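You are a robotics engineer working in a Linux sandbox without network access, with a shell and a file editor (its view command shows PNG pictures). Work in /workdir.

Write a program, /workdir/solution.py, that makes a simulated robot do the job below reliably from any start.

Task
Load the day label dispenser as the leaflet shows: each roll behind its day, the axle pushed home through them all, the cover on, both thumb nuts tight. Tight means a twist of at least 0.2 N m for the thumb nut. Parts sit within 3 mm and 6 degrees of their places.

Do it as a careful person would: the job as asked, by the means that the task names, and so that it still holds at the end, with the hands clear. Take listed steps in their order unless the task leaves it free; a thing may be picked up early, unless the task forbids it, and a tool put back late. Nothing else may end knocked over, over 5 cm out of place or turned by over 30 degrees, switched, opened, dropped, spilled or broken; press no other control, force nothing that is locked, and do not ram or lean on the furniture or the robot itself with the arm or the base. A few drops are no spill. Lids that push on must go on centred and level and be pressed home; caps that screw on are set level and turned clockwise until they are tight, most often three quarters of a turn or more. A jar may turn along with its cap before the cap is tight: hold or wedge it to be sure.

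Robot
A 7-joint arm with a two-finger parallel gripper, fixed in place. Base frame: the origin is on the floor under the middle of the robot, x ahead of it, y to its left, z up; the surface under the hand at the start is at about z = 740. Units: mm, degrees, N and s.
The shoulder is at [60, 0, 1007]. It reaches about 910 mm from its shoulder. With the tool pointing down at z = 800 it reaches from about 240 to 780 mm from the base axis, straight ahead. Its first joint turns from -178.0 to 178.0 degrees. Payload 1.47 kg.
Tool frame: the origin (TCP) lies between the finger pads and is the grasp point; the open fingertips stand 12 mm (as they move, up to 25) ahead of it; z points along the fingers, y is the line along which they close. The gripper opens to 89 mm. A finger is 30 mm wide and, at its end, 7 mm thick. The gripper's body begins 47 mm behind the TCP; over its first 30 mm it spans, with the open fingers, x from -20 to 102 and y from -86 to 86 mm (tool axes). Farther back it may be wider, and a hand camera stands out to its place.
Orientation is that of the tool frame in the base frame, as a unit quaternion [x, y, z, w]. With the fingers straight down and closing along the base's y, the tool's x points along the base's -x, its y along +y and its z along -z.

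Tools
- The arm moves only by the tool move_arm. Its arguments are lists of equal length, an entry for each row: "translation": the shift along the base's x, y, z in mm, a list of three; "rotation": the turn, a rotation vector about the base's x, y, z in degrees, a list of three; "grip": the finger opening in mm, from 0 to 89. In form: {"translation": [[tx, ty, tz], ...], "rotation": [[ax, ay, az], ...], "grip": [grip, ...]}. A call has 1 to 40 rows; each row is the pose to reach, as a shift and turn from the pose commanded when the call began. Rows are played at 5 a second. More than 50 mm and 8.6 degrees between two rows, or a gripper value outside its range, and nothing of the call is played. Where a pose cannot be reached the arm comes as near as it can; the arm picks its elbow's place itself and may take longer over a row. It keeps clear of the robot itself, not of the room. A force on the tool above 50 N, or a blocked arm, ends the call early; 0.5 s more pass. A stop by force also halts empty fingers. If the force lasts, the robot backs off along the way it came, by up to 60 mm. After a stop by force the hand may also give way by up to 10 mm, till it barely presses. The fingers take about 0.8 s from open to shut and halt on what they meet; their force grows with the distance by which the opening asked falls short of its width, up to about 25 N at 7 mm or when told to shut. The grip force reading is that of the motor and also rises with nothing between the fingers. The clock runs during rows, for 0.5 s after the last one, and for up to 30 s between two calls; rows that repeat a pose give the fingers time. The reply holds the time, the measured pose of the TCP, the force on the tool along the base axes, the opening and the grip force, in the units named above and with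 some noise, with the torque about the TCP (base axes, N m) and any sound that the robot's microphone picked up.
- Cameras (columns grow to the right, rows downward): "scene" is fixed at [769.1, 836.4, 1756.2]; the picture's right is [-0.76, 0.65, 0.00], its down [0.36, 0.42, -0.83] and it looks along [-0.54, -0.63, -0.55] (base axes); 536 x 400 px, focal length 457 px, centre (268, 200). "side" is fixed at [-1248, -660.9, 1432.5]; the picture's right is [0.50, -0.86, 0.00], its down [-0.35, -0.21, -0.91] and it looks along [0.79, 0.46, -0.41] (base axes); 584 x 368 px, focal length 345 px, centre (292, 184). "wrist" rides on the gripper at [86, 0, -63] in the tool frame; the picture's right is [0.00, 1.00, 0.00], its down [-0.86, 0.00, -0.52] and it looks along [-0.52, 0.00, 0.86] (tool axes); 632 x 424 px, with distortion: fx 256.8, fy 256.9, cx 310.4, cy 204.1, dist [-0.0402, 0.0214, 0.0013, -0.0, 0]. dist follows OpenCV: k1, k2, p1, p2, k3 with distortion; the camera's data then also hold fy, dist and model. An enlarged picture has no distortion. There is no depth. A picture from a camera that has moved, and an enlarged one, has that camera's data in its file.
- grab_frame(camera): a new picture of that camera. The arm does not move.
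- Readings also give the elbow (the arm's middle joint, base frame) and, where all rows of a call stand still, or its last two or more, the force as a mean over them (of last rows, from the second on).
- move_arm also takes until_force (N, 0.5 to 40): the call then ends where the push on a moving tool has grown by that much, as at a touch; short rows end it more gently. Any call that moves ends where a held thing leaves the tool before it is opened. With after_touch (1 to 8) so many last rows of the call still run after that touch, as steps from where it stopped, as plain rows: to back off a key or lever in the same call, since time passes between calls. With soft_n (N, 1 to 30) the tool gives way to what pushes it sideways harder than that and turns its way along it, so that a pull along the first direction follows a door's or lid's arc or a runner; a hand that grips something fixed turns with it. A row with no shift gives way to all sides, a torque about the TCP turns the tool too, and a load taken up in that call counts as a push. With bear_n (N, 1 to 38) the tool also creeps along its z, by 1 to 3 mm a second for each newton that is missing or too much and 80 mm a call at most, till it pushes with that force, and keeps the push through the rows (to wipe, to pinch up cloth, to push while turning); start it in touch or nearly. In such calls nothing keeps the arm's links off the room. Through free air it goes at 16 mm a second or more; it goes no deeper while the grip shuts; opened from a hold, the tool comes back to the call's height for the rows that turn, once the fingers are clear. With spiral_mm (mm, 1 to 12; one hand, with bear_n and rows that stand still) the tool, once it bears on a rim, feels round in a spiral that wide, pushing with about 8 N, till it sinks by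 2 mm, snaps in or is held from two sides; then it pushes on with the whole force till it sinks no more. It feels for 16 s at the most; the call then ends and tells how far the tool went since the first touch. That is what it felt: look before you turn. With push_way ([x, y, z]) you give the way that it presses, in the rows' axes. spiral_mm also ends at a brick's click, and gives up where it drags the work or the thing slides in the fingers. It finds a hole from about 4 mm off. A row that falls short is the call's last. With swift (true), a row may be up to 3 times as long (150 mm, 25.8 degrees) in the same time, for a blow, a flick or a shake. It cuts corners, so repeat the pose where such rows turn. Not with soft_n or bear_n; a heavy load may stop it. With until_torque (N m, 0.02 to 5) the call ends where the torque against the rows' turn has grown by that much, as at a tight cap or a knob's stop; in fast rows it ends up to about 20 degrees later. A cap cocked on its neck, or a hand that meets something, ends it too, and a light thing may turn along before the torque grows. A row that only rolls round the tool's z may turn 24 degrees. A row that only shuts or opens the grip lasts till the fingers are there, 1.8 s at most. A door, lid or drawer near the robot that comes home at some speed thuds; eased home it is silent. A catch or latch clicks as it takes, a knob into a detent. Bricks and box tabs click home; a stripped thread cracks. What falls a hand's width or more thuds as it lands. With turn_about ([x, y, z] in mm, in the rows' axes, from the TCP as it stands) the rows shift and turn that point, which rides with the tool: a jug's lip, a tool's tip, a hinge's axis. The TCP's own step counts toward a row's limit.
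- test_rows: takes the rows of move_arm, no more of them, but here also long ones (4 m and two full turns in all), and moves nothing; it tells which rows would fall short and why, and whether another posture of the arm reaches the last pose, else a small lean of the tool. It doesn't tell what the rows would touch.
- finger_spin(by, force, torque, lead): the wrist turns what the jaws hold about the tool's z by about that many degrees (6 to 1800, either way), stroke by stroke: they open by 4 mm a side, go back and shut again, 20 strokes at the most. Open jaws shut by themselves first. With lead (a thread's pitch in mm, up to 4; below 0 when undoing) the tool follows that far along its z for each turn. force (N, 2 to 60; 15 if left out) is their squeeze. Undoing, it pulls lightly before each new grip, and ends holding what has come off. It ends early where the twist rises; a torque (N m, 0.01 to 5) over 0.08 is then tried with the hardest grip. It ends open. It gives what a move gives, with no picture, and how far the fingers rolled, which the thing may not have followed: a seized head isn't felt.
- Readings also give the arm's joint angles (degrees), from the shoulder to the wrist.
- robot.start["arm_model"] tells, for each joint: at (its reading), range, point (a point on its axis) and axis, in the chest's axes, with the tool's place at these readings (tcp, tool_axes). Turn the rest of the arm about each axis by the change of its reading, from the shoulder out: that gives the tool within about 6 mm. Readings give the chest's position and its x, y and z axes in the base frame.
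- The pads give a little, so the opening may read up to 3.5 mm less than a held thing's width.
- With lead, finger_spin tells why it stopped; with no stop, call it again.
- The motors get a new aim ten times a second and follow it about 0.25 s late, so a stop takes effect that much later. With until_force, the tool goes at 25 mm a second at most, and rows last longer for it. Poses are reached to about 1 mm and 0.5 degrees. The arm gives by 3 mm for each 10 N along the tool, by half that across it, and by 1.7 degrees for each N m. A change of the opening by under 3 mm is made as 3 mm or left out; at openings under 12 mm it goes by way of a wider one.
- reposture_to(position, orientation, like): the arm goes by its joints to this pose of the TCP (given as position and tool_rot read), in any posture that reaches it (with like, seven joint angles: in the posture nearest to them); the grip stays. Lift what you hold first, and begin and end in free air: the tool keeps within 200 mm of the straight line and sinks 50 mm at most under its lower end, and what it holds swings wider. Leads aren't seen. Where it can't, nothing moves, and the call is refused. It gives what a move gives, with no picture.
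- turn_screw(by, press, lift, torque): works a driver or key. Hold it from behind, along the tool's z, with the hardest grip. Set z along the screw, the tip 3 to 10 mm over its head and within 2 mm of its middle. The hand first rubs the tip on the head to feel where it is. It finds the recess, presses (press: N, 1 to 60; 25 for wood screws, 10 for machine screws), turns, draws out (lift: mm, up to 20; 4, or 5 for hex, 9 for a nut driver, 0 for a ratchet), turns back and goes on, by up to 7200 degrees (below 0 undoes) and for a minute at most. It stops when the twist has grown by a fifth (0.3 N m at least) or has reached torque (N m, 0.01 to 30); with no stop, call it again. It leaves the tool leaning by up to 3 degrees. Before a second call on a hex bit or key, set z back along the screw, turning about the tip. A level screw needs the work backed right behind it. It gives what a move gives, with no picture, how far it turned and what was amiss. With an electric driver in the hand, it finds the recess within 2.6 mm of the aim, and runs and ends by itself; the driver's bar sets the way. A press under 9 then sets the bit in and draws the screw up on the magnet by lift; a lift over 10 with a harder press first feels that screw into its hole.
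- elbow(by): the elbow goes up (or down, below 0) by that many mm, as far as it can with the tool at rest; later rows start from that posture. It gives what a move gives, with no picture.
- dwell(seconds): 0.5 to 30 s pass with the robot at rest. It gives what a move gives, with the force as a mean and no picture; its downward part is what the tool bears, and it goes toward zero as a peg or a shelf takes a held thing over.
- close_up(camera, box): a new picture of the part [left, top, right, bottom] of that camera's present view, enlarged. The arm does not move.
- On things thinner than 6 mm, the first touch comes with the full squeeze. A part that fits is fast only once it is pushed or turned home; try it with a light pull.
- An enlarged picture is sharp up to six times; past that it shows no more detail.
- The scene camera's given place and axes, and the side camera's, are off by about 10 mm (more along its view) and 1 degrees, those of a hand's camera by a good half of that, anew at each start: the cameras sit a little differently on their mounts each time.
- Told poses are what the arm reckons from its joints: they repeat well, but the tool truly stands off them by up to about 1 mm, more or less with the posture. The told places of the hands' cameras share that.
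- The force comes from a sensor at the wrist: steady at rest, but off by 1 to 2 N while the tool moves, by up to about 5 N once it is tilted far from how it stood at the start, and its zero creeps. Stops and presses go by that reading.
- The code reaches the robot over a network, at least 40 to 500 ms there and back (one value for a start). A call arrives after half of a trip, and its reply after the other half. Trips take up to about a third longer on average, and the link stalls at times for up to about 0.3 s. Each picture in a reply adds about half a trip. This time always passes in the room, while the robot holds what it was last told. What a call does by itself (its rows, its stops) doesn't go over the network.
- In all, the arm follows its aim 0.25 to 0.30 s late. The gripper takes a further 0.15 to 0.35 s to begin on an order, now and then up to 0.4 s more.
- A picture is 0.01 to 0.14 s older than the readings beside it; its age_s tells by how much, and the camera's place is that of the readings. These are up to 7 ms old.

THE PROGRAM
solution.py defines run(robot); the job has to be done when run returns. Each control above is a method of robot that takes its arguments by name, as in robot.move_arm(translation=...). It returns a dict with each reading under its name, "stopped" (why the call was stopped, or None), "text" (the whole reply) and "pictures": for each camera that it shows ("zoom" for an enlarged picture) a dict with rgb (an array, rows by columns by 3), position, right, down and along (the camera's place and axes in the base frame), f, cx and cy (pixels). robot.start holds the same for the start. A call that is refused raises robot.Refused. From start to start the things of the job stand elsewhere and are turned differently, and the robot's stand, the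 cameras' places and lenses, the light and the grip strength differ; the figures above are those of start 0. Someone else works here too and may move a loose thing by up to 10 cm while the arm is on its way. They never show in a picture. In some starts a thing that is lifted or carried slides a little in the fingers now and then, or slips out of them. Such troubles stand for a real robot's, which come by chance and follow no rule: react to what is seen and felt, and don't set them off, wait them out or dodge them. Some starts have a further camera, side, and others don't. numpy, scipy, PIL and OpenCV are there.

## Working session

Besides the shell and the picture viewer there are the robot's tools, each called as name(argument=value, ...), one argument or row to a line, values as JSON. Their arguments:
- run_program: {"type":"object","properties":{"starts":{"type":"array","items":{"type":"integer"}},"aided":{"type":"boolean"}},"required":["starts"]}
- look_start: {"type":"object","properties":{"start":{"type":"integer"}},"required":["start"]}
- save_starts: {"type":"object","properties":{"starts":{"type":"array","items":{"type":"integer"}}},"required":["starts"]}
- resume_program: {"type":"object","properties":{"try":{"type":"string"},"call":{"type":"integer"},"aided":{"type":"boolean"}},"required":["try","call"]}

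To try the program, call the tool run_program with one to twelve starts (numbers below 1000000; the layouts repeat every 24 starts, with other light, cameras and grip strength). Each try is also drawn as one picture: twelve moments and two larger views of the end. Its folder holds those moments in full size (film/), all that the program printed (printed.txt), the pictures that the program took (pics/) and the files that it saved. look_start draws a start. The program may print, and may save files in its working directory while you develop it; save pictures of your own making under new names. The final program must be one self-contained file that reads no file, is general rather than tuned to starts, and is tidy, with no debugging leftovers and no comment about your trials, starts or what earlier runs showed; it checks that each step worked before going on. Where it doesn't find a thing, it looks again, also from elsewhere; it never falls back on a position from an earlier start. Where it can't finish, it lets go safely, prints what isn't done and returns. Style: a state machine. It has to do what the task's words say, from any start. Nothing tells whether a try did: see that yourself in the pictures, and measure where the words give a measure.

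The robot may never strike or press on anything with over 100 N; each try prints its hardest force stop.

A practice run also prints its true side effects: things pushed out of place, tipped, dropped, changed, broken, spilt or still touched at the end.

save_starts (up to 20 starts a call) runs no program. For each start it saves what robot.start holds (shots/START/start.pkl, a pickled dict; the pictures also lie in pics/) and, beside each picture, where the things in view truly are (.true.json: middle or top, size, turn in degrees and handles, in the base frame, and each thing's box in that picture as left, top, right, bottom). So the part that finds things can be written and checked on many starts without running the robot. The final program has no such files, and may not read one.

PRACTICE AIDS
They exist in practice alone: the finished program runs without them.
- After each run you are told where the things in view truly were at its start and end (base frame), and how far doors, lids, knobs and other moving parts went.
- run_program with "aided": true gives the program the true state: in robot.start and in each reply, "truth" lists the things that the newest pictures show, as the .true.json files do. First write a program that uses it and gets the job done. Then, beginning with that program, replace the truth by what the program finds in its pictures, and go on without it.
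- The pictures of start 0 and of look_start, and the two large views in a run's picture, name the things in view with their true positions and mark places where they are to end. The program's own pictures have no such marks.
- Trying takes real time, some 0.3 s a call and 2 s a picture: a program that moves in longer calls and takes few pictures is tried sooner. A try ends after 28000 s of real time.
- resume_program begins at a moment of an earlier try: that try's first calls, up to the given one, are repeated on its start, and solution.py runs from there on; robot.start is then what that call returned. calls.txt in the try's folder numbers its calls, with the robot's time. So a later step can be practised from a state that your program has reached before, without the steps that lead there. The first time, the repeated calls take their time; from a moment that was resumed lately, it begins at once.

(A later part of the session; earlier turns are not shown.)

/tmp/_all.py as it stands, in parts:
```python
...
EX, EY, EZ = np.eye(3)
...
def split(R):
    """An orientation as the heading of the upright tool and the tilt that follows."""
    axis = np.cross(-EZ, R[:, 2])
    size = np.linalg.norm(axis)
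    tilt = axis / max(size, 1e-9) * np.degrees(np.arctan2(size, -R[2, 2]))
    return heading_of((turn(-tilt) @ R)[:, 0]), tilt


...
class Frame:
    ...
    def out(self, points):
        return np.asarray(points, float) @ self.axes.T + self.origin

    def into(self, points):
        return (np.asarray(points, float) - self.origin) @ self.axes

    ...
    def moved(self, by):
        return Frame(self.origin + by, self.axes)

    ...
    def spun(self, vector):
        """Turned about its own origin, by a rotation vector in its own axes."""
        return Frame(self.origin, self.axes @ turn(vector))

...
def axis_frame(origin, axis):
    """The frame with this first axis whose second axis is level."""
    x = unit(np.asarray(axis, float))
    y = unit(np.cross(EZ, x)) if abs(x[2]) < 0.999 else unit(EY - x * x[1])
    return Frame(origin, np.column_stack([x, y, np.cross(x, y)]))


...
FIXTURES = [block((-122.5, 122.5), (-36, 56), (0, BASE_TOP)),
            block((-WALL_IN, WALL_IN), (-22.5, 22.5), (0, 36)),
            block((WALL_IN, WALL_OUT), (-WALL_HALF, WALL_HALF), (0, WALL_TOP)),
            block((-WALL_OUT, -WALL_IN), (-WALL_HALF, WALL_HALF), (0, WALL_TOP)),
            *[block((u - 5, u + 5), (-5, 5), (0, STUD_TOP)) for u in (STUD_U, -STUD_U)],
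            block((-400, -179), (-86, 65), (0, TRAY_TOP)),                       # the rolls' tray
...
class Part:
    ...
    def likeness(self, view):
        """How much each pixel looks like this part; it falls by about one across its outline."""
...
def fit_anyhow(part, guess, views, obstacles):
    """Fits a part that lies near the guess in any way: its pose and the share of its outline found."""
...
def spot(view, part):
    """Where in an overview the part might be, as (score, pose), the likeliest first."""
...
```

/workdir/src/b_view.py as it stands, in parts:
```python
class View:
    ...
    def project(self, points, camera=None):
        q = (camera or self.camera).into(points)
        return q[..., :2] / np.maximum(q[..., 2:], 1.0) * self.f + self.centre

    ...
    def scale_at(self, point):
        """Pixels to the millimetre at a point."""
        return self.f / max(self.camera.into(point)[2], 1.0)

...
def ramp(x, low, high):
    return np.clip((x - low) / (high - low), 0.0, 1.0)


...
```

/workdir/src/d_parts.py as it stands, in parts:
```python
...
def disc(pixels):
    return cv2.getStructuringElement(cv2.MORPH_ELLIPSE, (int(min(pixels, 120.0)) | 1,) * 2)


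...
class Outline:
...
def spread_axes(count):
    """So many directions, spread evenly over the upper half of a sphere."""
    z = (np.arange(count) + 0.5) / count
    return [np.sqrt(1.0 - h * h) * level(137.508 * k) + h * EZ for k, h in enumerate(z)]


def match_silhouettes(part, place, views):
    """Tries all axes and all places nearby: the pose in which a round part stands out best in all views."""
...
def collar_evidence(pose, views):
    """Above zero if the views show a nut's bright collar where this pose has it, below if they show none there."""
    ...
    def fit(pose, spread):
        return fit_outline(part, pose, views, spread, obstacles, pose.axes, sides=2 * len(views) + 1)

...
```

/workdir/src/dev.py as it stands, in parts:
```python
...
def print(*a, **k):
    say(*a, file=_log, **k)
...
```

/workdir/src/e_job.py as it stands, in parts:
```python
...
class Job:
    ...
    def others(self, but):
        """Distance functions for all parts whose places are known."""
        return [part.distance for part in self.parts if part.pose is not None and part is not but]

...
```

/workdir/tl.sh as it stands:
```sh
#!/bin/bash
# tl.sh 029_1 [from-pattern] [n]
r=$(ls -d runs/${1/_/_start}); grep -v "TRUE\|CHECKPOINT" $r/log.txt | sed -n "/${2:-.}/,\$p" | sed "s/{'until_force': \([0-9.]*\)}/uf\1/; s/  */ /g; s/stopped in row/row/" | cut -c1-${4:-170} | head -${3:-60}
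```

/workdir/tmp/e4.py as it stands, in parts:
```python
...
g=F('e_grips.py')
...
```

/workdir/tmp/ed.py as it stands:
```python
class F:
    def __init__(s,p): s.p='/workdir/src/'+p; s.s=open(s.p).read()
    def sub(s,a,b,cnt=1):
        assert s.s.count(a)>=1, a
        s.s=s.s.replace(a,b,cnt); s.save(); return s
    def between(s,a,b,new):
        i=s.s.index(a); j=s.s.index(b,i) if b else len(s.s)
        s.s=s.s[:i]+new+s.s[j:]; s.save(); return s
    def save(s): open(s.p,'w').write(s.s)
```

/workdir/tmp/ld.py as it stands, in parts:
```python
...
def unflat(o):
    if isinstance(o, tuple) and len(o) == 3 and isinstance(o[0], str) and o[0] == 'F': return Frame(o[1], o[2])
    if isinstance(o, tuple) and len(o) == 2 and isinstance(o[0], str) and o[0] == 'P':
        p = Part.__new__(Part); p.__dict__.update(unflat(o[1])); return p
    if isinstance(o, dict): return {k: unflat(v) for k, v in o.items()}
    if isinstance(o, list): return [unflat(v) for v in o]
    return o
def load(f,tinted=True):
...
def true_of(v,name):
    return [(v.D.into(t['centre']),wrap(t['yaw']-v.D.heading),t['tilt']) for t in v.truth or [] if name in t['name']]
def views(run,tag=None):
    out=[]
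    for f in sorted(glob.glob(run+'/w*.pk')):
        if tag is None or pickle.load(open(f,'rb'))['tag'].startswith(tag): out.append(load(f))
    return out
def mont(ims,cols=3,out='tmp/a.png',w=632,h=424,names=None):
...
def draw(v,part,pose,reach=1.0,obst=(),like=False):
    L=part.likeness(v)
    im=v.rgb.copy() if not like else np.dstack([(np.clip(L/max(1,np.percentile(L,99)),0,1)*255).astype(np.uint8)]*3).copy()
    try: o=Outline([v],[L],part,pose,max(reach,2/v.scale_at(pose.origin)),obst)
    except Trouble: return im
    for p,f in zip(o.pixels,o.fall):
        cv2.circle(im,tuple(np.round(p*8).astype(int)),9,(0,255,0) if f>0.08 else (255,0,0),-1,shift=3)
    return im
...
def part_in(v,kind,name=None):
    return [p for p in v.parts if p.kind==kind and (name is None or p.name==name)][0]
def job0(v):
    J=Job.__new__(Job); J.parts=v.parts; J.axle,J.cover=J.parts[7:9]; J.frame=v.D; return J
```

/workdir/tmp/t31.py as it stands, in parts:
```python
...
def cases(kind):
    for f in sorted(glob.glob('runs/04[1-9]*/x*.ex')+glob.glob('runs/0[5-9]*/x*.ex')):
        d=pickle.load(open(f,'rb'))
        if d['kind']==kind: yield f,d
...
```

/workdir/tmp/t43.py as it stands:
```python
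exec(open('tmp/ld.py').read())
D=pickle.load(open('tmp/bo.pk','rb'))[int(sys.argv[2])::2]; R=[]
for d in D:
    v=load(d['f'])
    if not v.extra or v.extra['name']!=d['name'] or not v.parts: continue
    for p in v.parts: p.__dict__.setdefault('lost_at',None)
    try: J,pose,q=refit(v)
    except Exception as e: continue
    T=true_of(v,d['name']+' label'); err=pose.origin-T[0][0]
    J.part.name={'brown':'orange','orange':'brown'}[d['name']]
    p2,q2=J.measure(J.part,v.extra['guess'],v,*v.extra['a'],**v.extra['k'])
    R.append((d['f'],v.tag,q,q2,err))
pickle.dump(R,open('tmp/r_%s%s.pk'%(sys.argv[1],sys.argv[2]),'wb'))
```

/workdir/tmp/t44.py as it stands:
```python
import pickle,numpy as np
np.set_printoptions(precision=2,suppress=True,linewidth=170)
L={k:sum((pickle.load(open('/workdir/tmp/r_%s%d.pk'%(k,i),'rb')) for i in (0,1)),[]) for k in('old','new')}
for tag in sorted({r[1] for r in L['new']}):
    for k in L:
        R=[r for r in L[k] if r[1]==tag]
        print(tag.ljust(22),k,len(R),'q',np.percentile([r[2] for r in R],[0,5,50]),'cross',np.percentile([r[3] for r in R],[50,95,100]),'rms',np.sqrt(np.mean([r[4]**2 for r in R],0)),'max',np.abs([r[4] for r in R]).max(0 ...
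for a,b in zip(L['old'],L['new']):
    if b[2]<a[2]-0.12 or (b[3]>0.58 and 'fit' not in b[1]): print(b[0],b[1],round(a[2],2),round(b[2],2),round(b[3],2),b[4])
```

```bash
cd /workdir && cat > tmp/t45.py <<'EOF'
exec(open('tmp/t31.py').read().split("if __name__")[0])
if sys.argv[1]=='ex':
  for f,d in cases('roll'):
    if d['name'] not in('brown','orange'): continue
    run=os.path.dirname(f); V=[load(run+'/w%04d.pk'%n) for n in d['ns']]; g=unflat(d['place'])
    T=[t for v in V for t in v.truth or [] if d['name']+' label' in t['name']]
    J=job0(V[0]); p=part_in(V[0],'roll',d['name'])
    pose,q=fit_anyhow(p,g,V,FIXTURES+J.others(p))
    s='absent'
    if T: c=V[0].D.into(T[0]['centre']); s='off %.0f err %s tilt %.0f/%s'%(np.linalg.norm((c-g.origin)[:2]),(pose.origin-c).round(0),np.degrees(np.arccos(pose.axes[2,0])),T[0]['tilt'])
    print(f[5:-3],d['name'],'q %.2f'%q,s)
else:
  n=0; S={'brown':[],'orange':[]}
  for run in sorted(glob.glob('runs/04[28]_*')+glob.glob('runs/055_*')+glob.glob('runs/036_*')):
    for f in sorted(glob.glob(run+'/w*.pk'))[:22]:
        d=pickle.load(open(f,'rb'))
        if d['tag']!='survey' or d['f']>300: continue
        v=load(f)
        for name in S:
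            p=part_in(v,'roll',name); T=true_of(v,name+' label'); G=spot(v,p)
            good=[s for s,g in G if T and np.linalg.norm(g.origin-T[0][0])<12]; bad=[(round(s,2),g.origin.round(0)) for s,g in G if s>0.6 and not(T and np.linalg.norm(g.origin-T[0][0])<20)]
            S[name].append((run,max(good,default=0)))
            if bad: print(f,name,'false',bad[:2])
  for name in S:
    best={}
    for r,s in S[name]: best[r]=max(best.get(r,0),s)
    print(name,len(best),np.percentile(list(best.values()),[0,5,50]))
EOF
export OMP_NUM_THREADS=1 OPENBLAS_NUM_THREADS=1; python3 tmp/t45.py ex > tmp/o1.txt & python3 tmp/t45.py sp > tmp/o2.txt; wait; cat tmp/o1.txt; tail -25 tmp/o2.txt
```

```text
053_start25/x0333 brown q 0.95 off 2 err [-1.  1.  0.] tilt 25/26
053_start25/x0535 orange q 0.97 off 6 err [-1.  1.  0.] tilt 80/100
053_start26/x0394 brown q 0.95 off 1 err [ 1. -1.  1.] tilt 25/25
053_start26/x0631 orange q 0.88 off 1 err [1. 0. 1.] tilt 90/90
053_start30/x0382 brown q 0.99 off 2 err [-1.  1.  1.] tilt 0/180
053_start30/x0525 orange q 0.93 off 7 err [-1.  1.  1.] tilt 67/67
053_start31/x0313 brown q 0.93 off 1 err [ 0.  1. -1.] tilt 90/90
053_start31/x0429 orange q 0.98 off 2 err [1. 1. 0.] tilt 90/90
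053_start34/x0264 brown q 0.97 off 1 err [-1. -1. -0.] tilt 91/90
053_start34/x0445 orange q 0.95 off 5 err [-1. -1.  1.] tilt 0/180
053_start39/x0376 brown q 0.95 off 4 err [ 1.  0. -0.] tilt 63/63
053_start40/x0314 brown q 0.92 off 1 err [ 0.  1. -1.] tilt 18/162
053_start40/x0490 orange q 0.56 off 1 err [ 2. -0.  6.] tilt 36/0
053_start41/x0326 brown q 0.97 off 3 err [1. 1. 1.] tilt 23/156
053_start41/x0372 brown q 0.97 off 1 err [2. 1. 0.] tilt 24/156
053_start41/x0420 brown q 0.97 off 1 err [1. 1. 1.] tilt 23/156
053_start41/x0469 brown q 0.97 off 2 err [2. 1. 0.] tilt 23/156
053_start41/x0516 brown q 0.97 off 2 err [2. 1. 0.] tilt 23/156
053_start41/x0564 brown q 0.98 off 3 err [2. 1. 0.] tilt 23/156
055_start19/x0236 brown q 0.45 off 26 err [-0. -1.  1.] tilt 46/168
055_start19/x0527 orange q 0.00 off 493 err [-552. -127.  -73.] tilt 90/90
runs/036_start53/w0023.pk brown false [(0.63, array([-275.,  383.,   26.]))]
runs/036_start59/w0023.pk brown false [(0.67, array([-212.,  380.,   26.]))]
runs/036_start63/w0023.pk brown false [(0.72, array([-514., -208.,   26.]))]
runs/036_start69/w0023.pk brown false [(0.61, array([-213.,  382.,   26.]))]
runs/042_start20/w0024.pk brown false [(0.77, array([-510., -196.,   26.])), (0.72, array([-519., -205.,   13.]))]
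runs/042_start3/w0024.pk brown false [(0.64, array([-498., -202.,   26.]))]
runs/048_start79/w0025.pk brown false [(0.78, array([-504.,  358.,   26.])), (0.69, array([-513.,  370.,   12.]))]
runs/055_start15/w0025.pk brown false [(0.89, array([-510., -203.,   26.])), (0.85, array([-519., -211.,   13.]))]
brown 35 [0.8  0.81 0.86]
orange 35 [0.83 0.85 0.9 ]
```

```bash
cd /workdir && cat > tmp/t46.py <<'EOF'
exec(open('tmp/ld.py').read())
ims=[]
for a in sys.argv[1:]:
    f='runs/%s.ex'%a; d=pickle.load(open(f,'rb'))
    run=os.path.dirname(f); V=[load(run+'/w%04d.pk'%n) for n in d['ns']]; g=unflat(d['place'])
    J=job0(V[0]); p=part_in(V[0],d['kind'],d['name'])
    pose,q=fit_anyhow(p,g,V,FIXTURES+J.others(p)); print(q)
    ims+=[draw(v,p,pose,1.0,FIXTURES+J.others(p)) for v in V]+[np.nan_to_num(p.likeness(v)) for v in V]
mont(ims,w=474,h=318)
EOF
python3 tmp/t46.py 053_start40/x0490 055_start19/x0236
```

```text
0.5594736089527755
0.44781403798931513
```

View /workdir/tmp/a.png

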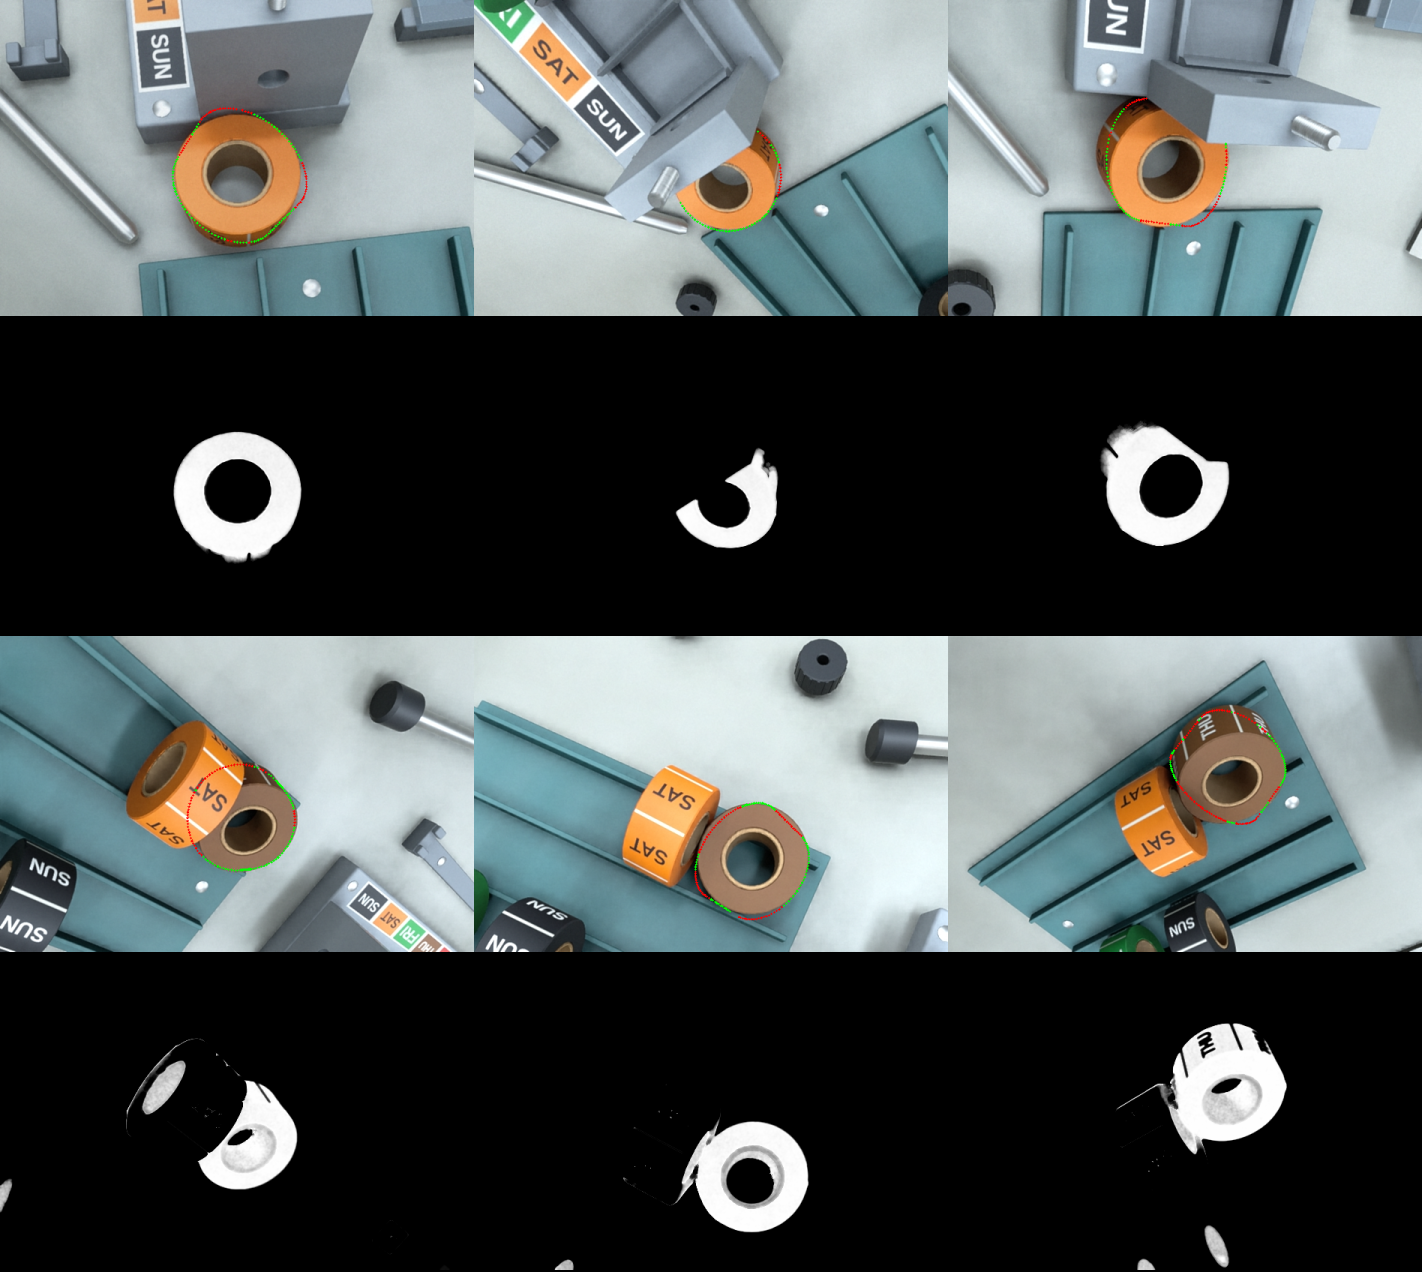

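```bash
cd /workdir && cp src/b_view.py tmp/b_view_laden.py && cp src/d_parts.py tmp/d_parts_laden.py && cp src_bak6/b_view.py src/b_view.py && cat > tmp/e1.py <<'EOF'
exec(open('/workdir/tmp/ed.py').read())
f = F('d_parts.py')
f.between("        if self.name in ('brown', 'orange')", "        own_label = corners", """        if self.name in ('brown', 'orange'):        # they share a hue; orange is what is vivid, and the shade next to that
            vivid = ramp(np.hypot(view.sat, 0.85 * view.val), 0.86, 0.96) * ramp(view.sat, 0.35, 0.45) * (image > 0.3)
            solid = cv2.erode((vivid > 0.5).astype(np.uint8), disc(5.0))
            near = ramp(cv2.distanceTransform(1 - solid, cv2.DIST_L2, 3) / np.sqrt(1.0 + solid.sum()), 0.8, 0.5)
            vivid = cv2.dilate(vivid, disc(5.0))
            image = image * (np.maximum(vivid, near * ramp(view.val, 0.75, 0.6)) if self.name == 'orange' else 1.0 - vivid)
""")
f.between("def match_silhouettes", "def collar_evidence", '''def match_silhouettes(part, place, views):
    """Tries all axes and all places nearby: a few unlike poses in which a round part stands out best in all views."""
    images = [part.likeness(view) for view in views]
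    images = [np.nan_to_num(np.where(view.free, image, np.nan), nan=np.nanmedian(image)) for view, image in zip(views, images)]
    for reach, gap, count in ((51.0, 3.0, 50), (12.0, 1.0, 200)):
        steps = np.arange(-reach, reach + 0.1, gap)
        places = place + np.stack(np.meshgrid(steps, steps, steps), -1).reshape(-1, 3)
        shrunk = [(view, 1.0 / view.scale_at(place)) for view in views]
        smalls = [cv2.resize(image.astype(np.float32), None, fx=k, fy=k, interpolation=cv2.INTER_AREA)
                  for image, (_, k) in zip(images, shrunk)]
        cells = [np.clip((view.project(places) + 0.5) * k, 0, np.array(small.shape[::-1]) - 1).astype(int).T
                 for small, (view, k) in zip(smalls, shrunk)]
        matches, band = [], disc(5.0 + 2.0 * gap)
        for axis in spread_axes(count):
            total = 0.0
            for small, (view, k), (cols, rows) in zip(smalls, shrunk, cells):
                points = (view.project(axis_frame(place, axis).out(part.points)) - view.project(place)) * k + 40.0
                shape = np.zeros((81, 81), np.float32)
                cv2.fillConvexPoly(shape, cv2.convexHull(np.round(points * 4).astype(np.int32)), 1, shift=2)
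                inner, outer = shape - cv2.erode(shape, band), cv2.dilate(shape, band) - shape
                kernel = inner / inner.sum() - outer / outer.sum()
                total = total + cv2.filter2D(small, -1, kernel, borderType=cv2.BORDER_REPLICATE)[rows, cols]
            matches.append((total.max(), axis_frame(places[total.argmax()], axis)))
        poses = [pose for _, pose in sorted(matches, key=lambda match: -match[0])]
        place = poses[0].origin
    unlike = []
    for pose in poses:
        if all(abs(pose.axes[:, 0] @ other.axes[:, 0]) < 0.94 for other in unlike):
            unlike.append(pose)
    return unlike[:6]


''')
f.between("    pose = match_silhouettes", None, '''    poses = match_silhouettes(part, guess.origin + 10.0 * EZ, views)
    if part.kind == 'roll':
        return max((fit(pose, (4, 3, 3, 0.01, 12, 12)) for pose in poses), key=lambda fit: fit[1])
    poses = [poses[0], poses[0].moved(5.5 * poses[0].axes[:, 0]).spun(180.0 * EZ)]
    return max((fit(pose, (4, 3, 3, 0.01, 12, 12)) for pose in poses), key=lambda fit: fit[1] + 0.3 * collar_evidence(fit[0], views))
''')
EOF
python3 tmp/e1.py; export OMP_NUM_THREADS=1 OPENBLAS_NUM_THREADS=1; (python3 tmp/t43.py new 0 & python3 tmp/t43.py new 1; wait); python3 tmp/t44.py | grep -v " old "; sed -i "s/    if d\['name'\] not in('brown','orange'): continue/    pass/" tmp/t45.py; python3 tmp/t45.py ex > tmp/o1.txt & python3 tmp/t45.py sp > tmp/o2.txt; wait; cat tmp/o1.txt; tail -25 tmp/o2.txt
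```

```text
check brown roll       new 63 q [0.8  0.84 0.91] cross [0.04 0.21 0.53] rms [0.85 1.   0.42] max [1.89 2.54 1.6 ]
check orange roll      new 60 q [0.76 0.93 0.99] cross [0.24 0.34 0.36] rms [0.77 0.96 0.46] max [2.08 2.66 1.55]
fit_roll brown roll    new 79 q [0.81 0.84 0.93] cross [0.16 0.33 0.38] rms [0.74 0.82 0.66] max [1.81 1.95 1.86]
fit_roll orange roll   new 108 q [0.68 0.79 0.89] cross [0.58 0.84 0.91] rms [1.21 0.84 0.73] max [2.95 1.73 1.88]
inspect brown roll     new 41 q [0.83 0.84 0.91] cross [0.07 0.17 0.49] rms [0.86 0.93 0.36] max [1.79 2.4  1.06]
inspect orange roll    new 41 q [0.92 0.93 0.99] cross [0.29 0.39 0.42] rms [0.8  0.84 0.4 ] max [1.9  2.09 0.98]
survey brown roll      new 123 q [0.7  0.89 0.99] cross [0.   0.24 0.35] rms [0.97 0.97 0.53] max [3.23 2.51 1.94]
survey orange roll     new 154 q [0.77 0.99 1.  ] cross [0.27 0.51 0.63] rms [0.92 1.07 0.51] max [3.09 2.6  2.42]
take brown roll        new 93 q [0.84 0.91 0.95] cross [0.31 0.36 0.39] rms [0.76 0.96 0.43] max [1.9  2.56 1.68]
take orange roll       new 101 q [0.94 0.98 0.99] cross [0.33 0.52 0.54] rms [0.98 1.04 0.54] max [2.14 3.02 1.47]
runs/053_start26/w0188.pk survey orange roll 1.0 0.99 0.63 [ 1.1  -0.39  0.14]
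runs/048_start90/w0130.pk fit_roll orange roll 0.89 0.68 0.48 [-0.94 -0.79 -1.88]
048_start88/x0117 red q 0.99 off 2 err [-1. -1.  0.] tilt 4/175
049_start10/x0085 yellow q 0.93 off 1 err [ 0. -1. -0.] tilt 89/90
053_start25/x0099 blue q 0.93 off 1 err [-1.  1.  0.] tilt 23/23
053_start25/x0153 yellow q 1.00 off 1 err [-0.  1. -0.] tilt 90/90
053_start25/x0231 red q 0.95 off 1 err [-0.  0.  0.] tilt 18/161
053_start25/x0333 brown q 0.95 off 2 err [-1.  1.  0.] tilt 25/26
053_start25/x0462 green q 0.96 off 4 err [-0.  1.  0.] tilt 15/16
053_start25/x0535 orange q 1.00 off 6 err [-1.  1.  0.] tilt 80/100
053_start25/x0579 black q 0.92 off 1 err [-0.  1.  1.] tilt 90/90
053_start26/x0113 blue q 0.94 off 1 err [ 1. -0. -0.] tilt 16/163
053_start26/x0220 yellow q 1.00 off 2 err [ 1. -0. -0.] tilt 90/90
053_start26/x0305 red q 0.97 off 2 err [ 1. -0.  1.] tilt 86/94
053_start26/x0394 brown q 0.95 off 1 err [ 1. -1.  1.] tilt 25/25
053_start26/x0539 green q 0.95 off 1 err [ 1. -1.  1.] tilt 7/174
053_start26/x0631 orange q 0.99 off 1 err [1. 0. 0.] tilt 90/90
053_start26/x0677 black q 0.94 off 0 err [ 1. -1.  1.] tilt 90/90
053_start30/x0079 blue q 0.82 off 0 err [-1.  0.  0.] tilt 86/93
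053_start30/x0176 yellow q 0.96 off 1 err [-1.  1.  0.] tilt 24/154
053_start30/x0231 yellow q 0.99 off 1 err [-1.  1.  1.] tilt 26/154
053_start30/x0274 yellow q 0.95 off 1 err [-1.  1.  1.] tilt 49/130
053_start30/x0330 red q 0.96 off 2 err [-1.  1.  1.] tilt 90/90
053_start30/x0382 brown q 0.99 off 2 err [-1.  1.  1.] tilt 0/180
053_start30/x0454 green q 0.91 off 1 err [-1.  0.  0.] tilt 90/90
053_start30/x0525 orange q 0.93 off 7 err [-1.  1.  1.] tilt 67/67
053_start30/x0569 black q 0.92 off 2 err [-1.  0.  1.] tilt 90/90
053_start31/x0109 blue q 0.94 off 1 err [ 1.  1. -0.] tilt 56/57
053_start31/x0170 yellow q 0.98 off 1 err [ 1.  1. -0.] tilt 90/90
053_start31/x0258 red q 0.97 off 8 err [0. 1. 0.] tilt 20/161
053_start31/x0313 brown q 0.93 off 1 err [ 0.  1. -1.] tilt 90/90
053_start31/x0360 green q 0.95 off 1 err [0. 1. 0.] tilt 2/180
053_start31/x0429 orange q 0.99 off 2 err [1. 1. 0.] tilt 90/90
053_start31/x0473 black q 0.99 off 1 err [-0.  1. -1.] tilt 90/90
053_start34/x0077 blue q 0.89 off 1 err [-1. -1.  0.] tilt 91/90
053_start34/x0163 yellow q 0.98 off 2 err [-0. -1.  1.] tilt 1/180
053_start34/x0216 red q 0.97 off 1 err [-1. -1.  0.] tilt 90/90
053_start34/x0264 brown q 0.97 off 1 err [-1. -1. -0.] tilt 91/90
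053_start34/x0336 green q 0.96 off 0 err [-0. -0. -0.] tilt 22/156
053_start34/x0384 green q 0.94 off 1 err [-0. -1. -0.] tilt 14/164
053_start34/x0445 orange q 0.97 off 5 err [-1. -1.  1.] tilt 1/180
053_start34/x0503 black q 0.93 off 1 err [-1. -0. -0.] tilt 90/90
053_start39/x0123 blue q 0.92 off 5 err [-0. -0.  0.] tilt 77/78
053_start39/x0206 yellow q 0.97 off 2 err [ 0.  0. -0.] tilt 46/46
053_start39/x0286 red q 0.99 off 7 err [-0. -0.  0.] tilt 83/97
053_start39/x0376 brown q 0.97 off 4 err [ 1.  0. -1.] tilt 63/63
053_start39/x0443 green q 1.00 off 2 err [-1. -0.  0.] tilt 89/90
053_start39/x0493 green q 0.99 off 1 err [-0. -0. -0.] tilt 89/90
053_start39/x0511 green q 0.97 off 1 err [ 0. -0. -0.] tilt 91/90
053_start39/x0544 green q 0.97 off 0 err [ 0. -0. -0.] tilt 90/90
053_start39/x0561 green q 0.96 off 1 err [-0. -0.  0.] tilt 91/90
053_start39/x0587 green q 0.94 off 0 err [-0. -0.  0.] tilt 90/90
053_start39/x0603 green q 0.95 off 3 err [-0. -0.  0.] tilt 19/18
053_start39/x0895 black q 0.89 off 0 err [ 0. -1.  0.] tilt 90/90
053_start40/x0086 blue q 0.90 off 3 err [-0.  2.  1.] tilt 19/17
053_start40/x0154 yellow q 1.00 off 2 err [1. 1. 0.] tilt 1/0
053_start40/x0216 red q 0.89 off 2 err [0. 2. 0.] tilt 89/91
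053_start40/x0314 brown q 0.92 off 1 err [ 0.  1. -0.] tilt 18/162
053_start40/x0445 green q 0.94 off 1 err [ 0.  1. -0.] tilt 90/90
053_start40/x0490 orange q 0.97 off 1 err [0. 1. 0.] tilt 2/0
053_start40/x0549 black q 0.98 off 1 err [ 0.  1. -1.] tilt 90/90
053_start41/x0107 blue q 0.93 off 4 err [1. 0. 1.] tilt 1/180
053_start41/x0159 yellow q 0.99 off 2 err [2. 1. 1.] tilt 90/90
053_start41/x0234 red q 0.97 off 2 err [2. 1. 1.] tilt 14/164
053_start41/x0326 brown q 0.98 off 3 err [1. 1. 1.] tilt 23/156
053_start41/x0372 brown q 0.97 off 1 err [2. 1. 0.] tilt 24/156
053_start41/x0420 brown q 0.98 off 1 err [2. 1. 1.] tilt 24/156
053_start41/x0469 brown q 0.97 off 2 err [2. 1. 0.] tilt 23/156
053_start41/x0516 brown q 0.97 off 2 err [2. 1. 0.] tilt 23/156
053_start41/x0564 brown q 0.98 off 3 err [2. 1. 0.] tilt 23/156
053_start41/x0628 green q 0.98 off 7 err [ 2. -0.  1.] tilt 12/12
055_start10/x0105 red q 0.93 off 0 err [-0. -0.  1.] tilt 90/90
055_start10/x0136 red q 0.95 off 1 err [ 0. -1.  1.] tilt 90/90
055_start10/x0204 red q 1.00 off 1 err [ 1. -0.  0.] tilt 90/90
055_start19/x0114 red q 1.00 absent
055_start19/x0163 red q 0.99 absent
055_start19/x0236 brown q 0.83 off 26 err [-0.  0. -0.] tilt 12/168
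055_start19/x0527 orange q 0.00 off 493 err [-552. -127.  -73.] tilt 90/90
runs/036_start53/w0023.pk brown false [(0.63, array([-275.,  383.,   26.]))]
runs/036_start59/w0023.pk brown false [(0.67, array([-212.,  380.,   26.]))]
runs/036_start63/w0023.pk brown false [(0.72, array([-514., -208.,   26.]))]
runs/036_start69/w0023.pk brown false [(0.61, array([-213.,  382.,   26.]))]
runs/042_start20/w0024.pk brown false [(0.77, array([-510., -196.,   26.])), (0.72, array([-519., -205.,   13.]))]
runs/042_start3/w0024.pk brown false [(0.64, array([-498., -202.,   26.]))]
runs/048_start79/w0025.pk brown false [(0.78, array([-504.,  358.,   26.])), (0.69, array([-513.,  370.,   12.]))]
runs/055_start15/w0025.pk brown false [(0.89, array([-510., -203.,   26.])), (0.85, array([-519., -211.,   13.]))]
brown 35 [0.8  0.81 0.86]
orange 35 [0.83 0.84 0.89]
```

```bash
cd /workdir && cat > tmp/t47.py <<'EOF'
exec(open('tmp/t31.py').read().split("if __name__")[0])
for f,d in cases('roll'):
    if d['name'] not in('brown','orange') or '053_start41' in f: continue
    run=os.path.dirname(f); V=[load(run+'/w%04d.pk'%n) for n in d['ns']]; g=unflat(d['place'])
    J=job0(V[0]); p=part_in(V[0],'roll',d['name']); ob=FIXTURES+J.others(p); p.name={'brown':'orange','orange':'brown'}[d['name']]
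    t0=time.process_time(); pose,q=fit_anyhow(p,g,V,ob)
    print(f[5:-3],d['name'],'as',p.name,'q %.2f'%q,(pose.origin-g.origin).round(0),'%.1fs'%(time.process_time()-t0))
EOF
python3 tmp/t47.py; for r in 15 20; do ./tl.sh 055_$r "STATE take $( [ $r = 15 ] && echo SUN || echo MON) nut" 42 150 | cut -c1-150; done
```

```text
053_start25/x0333 brown as orange q 0.37 [-54.  28. -34.] 3.7s
053_start25/x0535 orange as brown q 0.20 [41. 12. 21.] 3.6s
053_start26/x0394 brown as orange q 0.45 [-22.  28. -32.] 3.5s
053_start26/x0631 orange as brown q 0.15 [ 2.  4. 14.] 4.1s
053_start30/x0382 brown as orange q 0.21 [ 62. -55.  19.] 3.5s
053_start30/x0525 orange as brown q 0.63 [59.  4. -0.] 3.2s
053_start31/x0313 brown as orange q 0.45 [-33.  27. -33.] 3.5s
053_start31/x0429 orange as brown q 0.14 [ 0.  5. 15.] 3.9s
053_start34/x0264 brown as orange q 0.97 [-58.  -1.   1.] 3.6s
053_start34/x0445 orange as brown q 0.30 [ -5.   1. -26.] 3.9s
053_start39/x0376 brown as orange q 0.14 [-41.  39.  26.] 3.3s
053_start40/x0314 brown as orange q 0.22 [-62.  35.  49.] 3.1s
053_start40/x0490 orange as brown q 0.44 [  1.   1. -18.] 3.7s
055_start19/x0236 brown as orange q 0.94 [-16.  -7.   0.] 4.3s
055_start19/x0527 orange as brown q 0.16 [-45.   6. -15.] 3.9s
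STATE take SUN nut t=888
 SWIVEL 410 -33 [-13.1, 41.0, 50.5, 96.3, -35.5, 59.9, 23.9]
 [410 t=892.5] 16 p=[-193.4 170.7 103.3] F=[ 0.2 0.2 -0.8] M=[-0.03 0.02 -0.01] w=56.4 gf=0.1 j=[-13, 41, 50, 96, -35, 59, 23] 
 MEASURE w0411 SUN nut q 0.97 [-191.5 170.7 9. ] moved [0.8 0.8 1. ] [ 0. 0. -0.] h -44.6 z 90.0 err [-0.6 1. 1.4] true yaw -179.0 tilt 0
 MEASURE w0411 SUN nut q 0.97 [-192. 170.5 8. ] moved [-0. -0. 0.] [0. 0. 0.] h -42.7 z 90.0 err [-1.1 0.7 0.4] true yaw -179.0 tilt 0
 [412 t=894.5] 4 p=[-192.6 171.1 82.7] F=[-0.1 0. -0.4] M=[ 0.02 0.01 -0.01] w=38.4 gf=0.0 j=[-12, 42, 48, 96, -36, 57, 24] 
 [413 t=898.0] 14 uf5.0 p=[-192.9 171.4 28.3] F=[-0.1 -0. -0.4] M=[-0.01 -0. -0.01] w=38.4 gf=0.1 j=[-10, 48, 45, 97, -41, 52, 27] 
 [414 t=899.9] 4 p=[-192.8 171.4 28.5] F=[-0.3 0. -0.1] M=[-0.01 -0. -0.02] w=26.9 gf=22.0 j=[-10, 48, 45, 97, -41, 52, 27] 
 [415 t=903.0] 6 uf15.0 p=[-192.6 171.2 88.7] F=[-0.2 0.2 -0.6] M=[-0.03 -0.02 -0.02] w=26.9 gf=22.4 j=[-13, 42, 50, 96, -37, 58, 24] 
STATE fit_nut SUN nut t=903
 [416 t=905.8] 10 p=[-117.4 0.7 135.9] F=[-0.1 0.1 -0.5] M=[-0. 0.02 -0.01] w=26.9 gf=21.4 j=[-26, 39, 46, 89, -31, 64, 17] 
 MEASURE w0417 SUN nut q 0.92 [-117. 1.2 115.7] moved [ 0.3 0.4 -0.3] [-0. 0. 0.] h -108.2 z 89.8 err [-0.3 1.4 1.1] true yaw 167.0 tilt 0
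 [418 t=907.2] 2 p=[-117.3 0.7 136.8] F=[-0.2 0.1 -0.6] M=[-0.01 -0.01 -0.02] w=26.9 gf=22.5 j=[-26, 39, 46, 89, -30, 64, 17] 
 [419 t=909.1] 6 uf3.0 p=[-117.4 -0.1 123.4] F=[ 0.6 -0.5 0.5] M=[-0.01 -0.05 -0.02] w=26.9 gf=21.7 j=[-26, 41, 47, 89, -32, 63, 18] 
 [420 t=910.4] 8 uf3.0 p=[-117.3 0. 123.4] F=[ 0.4 -0.6 0.5] M=[-0.04 -0.04 -0.03] w=26.9 gf=22.3 j=[-26, 41, 47, 89, -32, 63, 18] row 3: TOUCH 
 [421 t=911.7] 3 p=[-117.5 0.7 136.3] F=[-0.2 -0. -0.5] M=[ 0. -0.02 -0.01] w=26.9 gf=22.1 j=[-26, 40, 48, 89, -31, 64, 17] 
 MEASURE w0422 SUN nut q 0.94 [-117.1 1.2 116.1] moved [-0. 0.3 -0. ] [-0. 0. 0.] h -105.7 z 89.8 err [-0.3 1.4 0.5] true yaw 167.0 tilt 0
 [423 t=913.1] 2 p=[-115.5 0.2 136.1] F=[-0.5 0.1 -0.6] M=[ 0. -0.05 -0.02] w=26.9 gf=21.4 j=[-26, 40, 47, 88, -32, 65, 17] 
 [424 t=915.1] 6 uf3.0 p=[-116.1 0. 123.3] F=[-0.5 -0.7 1.4] M=[-0.05 -0. -0.02] w=26.9 gf=21.5 j=[-26, 41, 47, 89, -32, 63, 18] 
 [425 t=916.3] 8 uf3.0 p=[-116.4 -0.2 122.6] F=[-0.2 -0.5 -0.4] M=[-0.04 0.04 -0.02] w=26.9 gf=22.1 j=[-26, 41, 47, 89, -32, 63, 18] row 3: TOUCH 
 [426 t=917.6] 3 p=[-116. 0.4 136.5] F=[-0.2 0.2 -0.4] M=[-0.01 -0.02 -0.02] w=26.9 gf=22.1 j=[-26, 40, 47, 88, -31, 65, 17] 
 MEASURE w0427 SUN nut q 0.97 [-115.6 1.1 116.4] moved [-0. 0.5 0. ] [-0. 0. 0.] h -101.8 z 89.8 err [-0.8 1.3 0.8] true yaw 167.0 tilt 0
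 [428 t=919.1] 2 p=[-116.8 2.4 136.3] F=[-0.3 -0. -0.3] M=[ 0.01 -0.03 -0.02] w=26.9 gf=21.8 j=[-26, 40, 47, 88, -31, 64, 17] 
 [429 t=921.2] 6 uf3.0 p=[-117. 2.1 124.3] F=[-0.2 -0.1 0. ] M=[ 0.05 -0.03 0. ] w=26.9 gf=22.2 j=[-26, 41, 46, 89, -32, 63, 18] row 6: TOUCH 
 [430 t=922.6] 2 uf3.0 p=[-117. 2. 124.3] F=[-0.5 -0. 0.2] M=[ 0. -0.04 0. ] w=26.9 gf=22.1 j=[-26, 41, 46, 89, -32, 63, 18] row 2: TOUCH 
 [431 t=923.9] 3 p=[-117. 2.1 136.3] F=[-0.3 0.1 -0.8] M=[ 0.01 -0.03 -0.02] w=26.9 gf=21.4 j=[-26, 40, 47, 88, -31, 64, 17] 
 MEASURE w0432 SUN nut q 0.97 [-116.6 2.8 116.2] moved [-0.1 0.5 0. ] [-0. 0. 0.] h -98.2 z 89.8 err [0.2 0.9 0.6] true yaw 167.0 tilt 0
 [433 t=925.4] 2 p=[-118.4 2.8 135.9] F=[-0.1 -0. -0.5] M=[-0. 0.01 -0.02] w=26.9 gf=21.2 j=[-26, 39, 47, 89, -31, 64, 17] 
 [434 t=927.7] 6 uf3.0 p=[-118.2 2.3 124.1] F=[-0.4 -0. 0.1] M=[ 0. -0.01 -0.02] w=26.9 gf=22.2 j=[-25, 40, 46, 89, -31, 63, 18] row 6: TOUCH 
 [435 t=928.8] 2 uf3.0 p=[-118.7 2.1 124.1] F=[0.4 0.5 1.7] M=[-0.01 -0.04 -0.01] w=26.9 gf=22.2 j=[-26, 40, 46, 90, -31, 62, 18] 
 [436 t=930.0] 8 uf3.0 p=[-119.2 2. 124.2] F=[-0.4 0.2 0.8] M=[-0.02 0.02 -0.01] w=26.9 gf=22.4 j=[-26, 40, 46, 90, -31, 63, 18] row 3: TOUCH 
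 [437 t=931.4] 3 p=[-118.6 2.1 136.4] F=[ 0. 0. -0.3] M=[-0. 0.01 -0.02] w=26.9 gf=22.2 j=[-26, 39, 46, 89, -30, 64, 17] 
 MEASURE w0438 SUN nut q 0.94 [-118.1 2.7 116.2] moved [ 0. 0.4 -0.1] [-0. 0. 0.] h -95.0 z 89.8 err [-0.3 0.9 0.6] true yaw 167.0 tilt 0
 [439 t=932.8] 2 p=[-120. 0.6 136.2] F=[ 0. 0. -0.5] M=[-0. 0.01 -0.02] w=26.9 gf=21.7 j=[-26, 39, 46, 89, -30, 64, 17] 
 [440 t=935.1] 6 uf3.0 p=[-119.4 0.4 124.3] F=[-0.5 0.1 0.2] M=[-0.01 -0.03 -0.01] w=26.9 gf=21.6 j=[-26, 40, 46, 90, -31, 62, 17] row 6: TOUCH 
 [441 t=936.2] 2 uf3.0 p=[-119.2 0.5 124.3] F=[-0.2 0.2 1.9] M=[-0.03 -0.03 -0.01] w=26.9 gf=21.9 j=[-26, 40, 46, 90, -31, 62, 17] 
 [442 t=937.5] 8 uf3.0 p=[-119.5 0.4 124.3] F=[-0.5 0.1 0.7] M=[ 0. -0.04 -0.01] w=26.9 gf=22.2 j=[-26, 40, 46, 90, -31, 62, 17] row 3: TOUCH 
 [443 t=938.8] 3 p=[-119.7 0.5 135.7] F=[-0.3 0.1 -0.7] M=[-0.01 -0.02 -0.03] w=26.9 gf=21.5 j=[-26, 39, 46, 89, -30, 64, 17] 
 MEASURE w0444 SUN nut q 0.89 [-119.5 0.9 115.9] moved [-0.4 0.2 0.4] [-0. 0. 0.] h -92.3 z 89.8 err [-0.7 1.1 0.3] true yaw 167.0 tilt 0
 MEASURE w0444 SUN nut q 0.89 [-119.8 0.9 115.5] moved [-0.7 0.1 9. ] [-0. 0. 0.] h -85.3 z 89.8 err [-1.1 1. -0.1] true yaw 167.0 tilt 0
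 [445 t=940.3] 2 p=[-118.9 -1.4 135.7] F=[-0.2 0.3 -0.5] M=[-0.04 -0. -0.03] w=26.9 gf=21.8 j=[-26, 39, 46, 89, -30, 64, 17] 
 [446 t=942.4] 6 uf3.0 p=[-118.8 -1.3 124.3] F=[ 0. -0.1 0.2] M=[-0.01 -0.02 -0.01] w=26.9 gf=21.9 j=[-25, 40, 45, 90, -30, 62, 17] row 6: TOUCH 
STATE take MON nut t=531
 [213 t=535.5] 12 p=[-282. 90.7 93.7] F=[1.6 1.3 0.1] M=[-0.13 0.28 -0.06] w=57.2 gf=0.1 j=[-105, -7, 109, 159, -27, -19, 25] 
 MEASURE w0214 MON nut q 1.00 [-235.4 99.3 7.8] moved [-0.5 1.1 -0.2] [ 0. -0. 0.] h 146.8 z 90.0 err [-0.6 1.8 -0.3] true yaw 175.0 tilt 0
 MEASURE w0214 MON nut q 1.00 [-235.4 99.3 8. ] moved [ 0. -0. -0.] [ 0. -0. 0.] h 179.4 z 90.0 err [-0.6 1.8 -0.1] true yaw 175.0 tilt 0
 [215 t=538.2] 4 p=[-270.8 93.8 77.2] F=[2. 1.1 0.3] M=[-0.12 0.3 -0.05] w=39.2 gf=0.0 j=[-120, -14, 124, 155, -34, -23, 34] 
 [216 t=542.0] 14 uf5.0 p=[-240.2 98.8 31.9] F=[2. 1. 0.4] M=[-0.12 0.31 -0.06] w=39.2 gf=0.1 j=[-132, -29, 135, 147, -37, -31, 42] 
 [217 t=544.4] 4 p=[-240.2 98.9 32.1] F=[1.9 1.1 0.3] M=[-0.13 0.3 -0.06] w=26.0 gf=27.8 j=[-132, -29, 135, 147, -37, -31, 42] 
 [218 t=547.8] 6 uf15.0 p=[-239.9 98.4 92.3] F=[1.9 0.9 0.3] M=[-0.11 0.3 -0.05] w=26.0 gf=27.8 j=[-131, -12, 132, 148, -44, -17, 42] 
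STATE fit_nut MON nut t=548
 SWIVEL 219 45 [-163.4, -65.0, 145.2, 52.3, 44.9, 36.8, -19.3]
 [219 t=552.0] 15 p=[112.6 0.2 140.2] F=[2. 0.8 0.1] M=[-0.1 0.29 -0.07] w=26.0 gf=27.7 j=[-163, -65, 145, 52, 44, 36, -19] 
 MEASURE w0220 MON nut q 0.82 [117.4 0.8 116. ] moved [ 0.3 0.5 -0.2] [ 0. -0. 0.] h 169.3 z 89.8 err [ 0.3 1.5 -0.1] true yaw 165.0 tilt 0
 MEASURE w0220 MON nut q 0.84 [116.9 0.7 114.1] moved [-0.2 0.5 6.9] [ 0. -0. 0.] h 170.4 z 89.8 err [-0.3 1.5 -2. ] true yaw 165.0 tilt 0
 MEASURE w0220 MON nut q 0.82 [117.4 0.8 116. ] moved [ 0.3 0.5 -0.2] [ 0. 0.6 -0. ] h 4.6 z 89.6 err [ 0.3 1.5 -0.1] true yaw 165.0 tilt 0
 [221 t=554.2] 2 p=[112.6 0.1 140.3] F=[1.8 0.9 0.3] M=[-0.11 0.29 -0.07] w=26.0 gf=27.7 j=[-163, -64, 145, 52, 44, 36, -19] 
 [222 t=556.5] 6 uf3.0 p=[112.7 0.3 127.3] F=[1.8 0.5 1. ] M=[-0.14 0.26 -0.08] w=26.0 gf=27.5 j=[-163, -66, 145, 52, 45, 35, -19] 
 [223 t=558.6] 8 uf3.0 p=[112.3 -0.7 126.5] F=[1.3 0.2 1.2] M=[-0.15 0.28 -0.08] w=26.0 gf=28.2 j=[-163, -66, 145, 52, 45, 35, -20] row 5: TOUCH 
 [224 t=560.2] 3 p=[111.9 0.9 140.5] F=[1.9 0.9 0.4] M=[-0.11 0.3 -0.09] w=26.0 gf=27.8 j=[-161, -65, 141, 52, 49, 38, -20] 
 MEASURE w0225 MON nut q 0.88 [116.7 1.1 116.2] moved [ 0. 0.2 -0.1] [0. 0. 0.] h 168.7 z 89.8 err [-0.4 0.9 -0.9] true yaw 165.0 tilt 0
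 MEASURE w0225 MON nut q 0.88 [116.3 1.2 114.7] moved [-0.4 0.2 7.4] [0. 0. 0.] h 169.2 z 89.8 err [-0.9 0.9 -2.4] true yaw 165.0 tilt 0
 [226 t=562.5] 2 p=[114.2 0.7 140.6] F=[1.6 0.9 0.1] M=[-0.11 0.25 -0.08] w=26.0 gf=27.9 j=[-162, -66, 141, 50, 48, 38, -20] 
 [227 t=564.8] 6 uf3.0 p=[114.4 0.7 127.8] F=[2.2 1. 2.1] M=[-0.16 0.3 -0.1 ] w=26.0 gf=27.9 j=[-162, -67, 141, 51, 49, 37, -20] 
 [228 t=566.7] 8 uf3.0 p=[114.2 0.8 127.8] F=[1.8 1.2 1.8] M=[-0.14 0.33 -0.1 ] w=26.0 gf=27.8 j=[-162, -67, 141, 50, 49, 37, -20] row 5: TOUCH 
 [229 t=568.3] 3 p=[114. 0.4 140.3] F=[ 1.7 1.1 -0.1] M=[-0.13 0.25 -0.1 ] w=26.0 gf=27.2 j=[-162, -66, 141, 50, 49, 38, -20] 
 MEASURE w0230 MON nut q 0.88 [118.7 1.1 115.9] moved [-0.2 0.7 -0.2] [0. 0. 0.] h 168.7 z 89.8 err [-0.5 1.9 -0.2] true yaw 165.0 tilt 0
 MEASURE w0230 MON nut q 0.80 [118.1 1. 113.7] moved [-0.7 0.6 6.7] [0. 0. 0.] h 169.3 z 89.8 err [-1. 1.8 -2.4] true yaw 165.0 tilt 0
 [231 t=570.5] 2 p=[114. 2.5 140. ] F=[1.9 1.2 0. ] M=[-0.14 0.28 -0.11] w=26.0 gf=27.9 j=[-162, -66, 140, 50, 49, 38, -20] 
 [232 t=573.9] 6 uf3.0 p=[113.3 2.2 127.7] F=[1.8 1.3 1.4] M=[-0.13 0.29 -0.09] w=26.0 gf=28.2 j=[-161, -67, 141, 51, 50, 37, -20] row 6: TOUCH 
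 [233 t=575.1] 1 uf3.0 p=[113.4 2.2 127.7] F=[1.8 0.8 2.1] M=[-0.12 0.26 -0.08] w=26.0 gf=27.5 j=[-161, -67, 141, 51, 50, 37, -20] 
 [234 t=577.1] 8 uf3.0 p=[113.1 2.3 127.7] F=[1.5 1. 1.8] M=[-0.1 0.29 -0.07] w=26.0 gf=27.9 j=[-161, -67, 141, 51, 50, 37, -20] row 5: TOUCH 
 [235 t=579.5] 3 p=[113.2 1.2 140.9] F=[1.8 0.8 0.3] M=[-0.12 0.31 -0.08] w=26.0 gf=28.0 j=[-161, -66, 140, 51, 49, 38, -20] 
 MEASURE w0236 MON nut q 0.90 [117.8 2.2 116.5] moved [-0.1 1. 0. ] [0. 0. 0.] h 146.9 z 89.9 err [-0.4 1. -1.6] true yaw 165.0 tilt 0
 [237 t=581.7] 2 p=[111.2 2.1 141.2] F=[1.9 1.1 0.2] M=[-0.13 0.3 -0.09] w=26.0 gf=28.1 j=[-161, -65, 140, 52, 50, 38, -20] 
 [238 t=583.9] 6 uf3.0 p=[111.7 2.1 127.8] F=[2.2 1. 0.3] M=[-0.12 0.35 -0.08] w=26.0 gf=28.0 j=[-161, -67, 140, 52, 50, 37, -21] 
 [239 t=585.8] 8 uf3.0 p=[111.8 2.2 127.7] F=[1.9 1. 1.2] M=[-0.11 0.34 -0.07] w=26.0 gf=27.7 j=[-161, -67, 140, 52, 50, 37, -21] row 5: TOUCH 
 [240 t=587.4] 3 p=[111.6 2.6 140.3] F=[1.9 0.8 0.3] M=[-0.11 0.31 -0.07] w=26.0 gf=28.0 j=[-161, -66, 140, 52, 50, 38, -21] 
 MEASURE w0241 MON nut q 0.89 [116.3 3.1 115.8] moved [ 0.2 0.4 -0.1] [ 0. -0. 0.] h 144.7 z 89.9 err [ 0.2 0.8 -0.3] true yaw 165.0 tilt 0
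 MEASURE w0241 MON nut q 0.80 [115.6 3.1 113.5] moved [-0.6 0.4 6.6] [ 0. 0. -0.] h 140.3 z 90.0 err [-0.6 0.8 -2.6] true yaw 165.0 tilt 0
 [242 t=589.7] 2 p=[110.8 0.6 140.1] F=[1.7 0.8 0.1] M=[-0.12 0.29 -0.07] w=26.0 gf=27.6 j=[-161, -65, 140, 52, 50, 38, -21] 
 [243 t=591.9] 6 uf3.0 p=[110.6 0.2 127.5] F=[3.2 0.4 1.2] M=[-0.15 0.33 -0.09] w=26.0 gf=27.5 j=[-161, -66, 140, 53, 51, 36, -22] 
 [244 t=593.9] 8 uf3.0 p=[110.9 -0.1 127. ] F=[2.8 0.4 1.8] M=[-0.14 0.33 -0.09] w=26.0 gf=27.9 j=[-161, -66, 140, 53, 51, 36, -22] row 5: TOUCH 
 [245 t=595.5] 3 p=[110.7 0.2 141.2] F=[1.7 0.8 0.2] M=[-0.11 0.28 -0.07] w=26.0 gf=27.9 j=[-161, -66, 139, 52, 50, 38, -21] 
```

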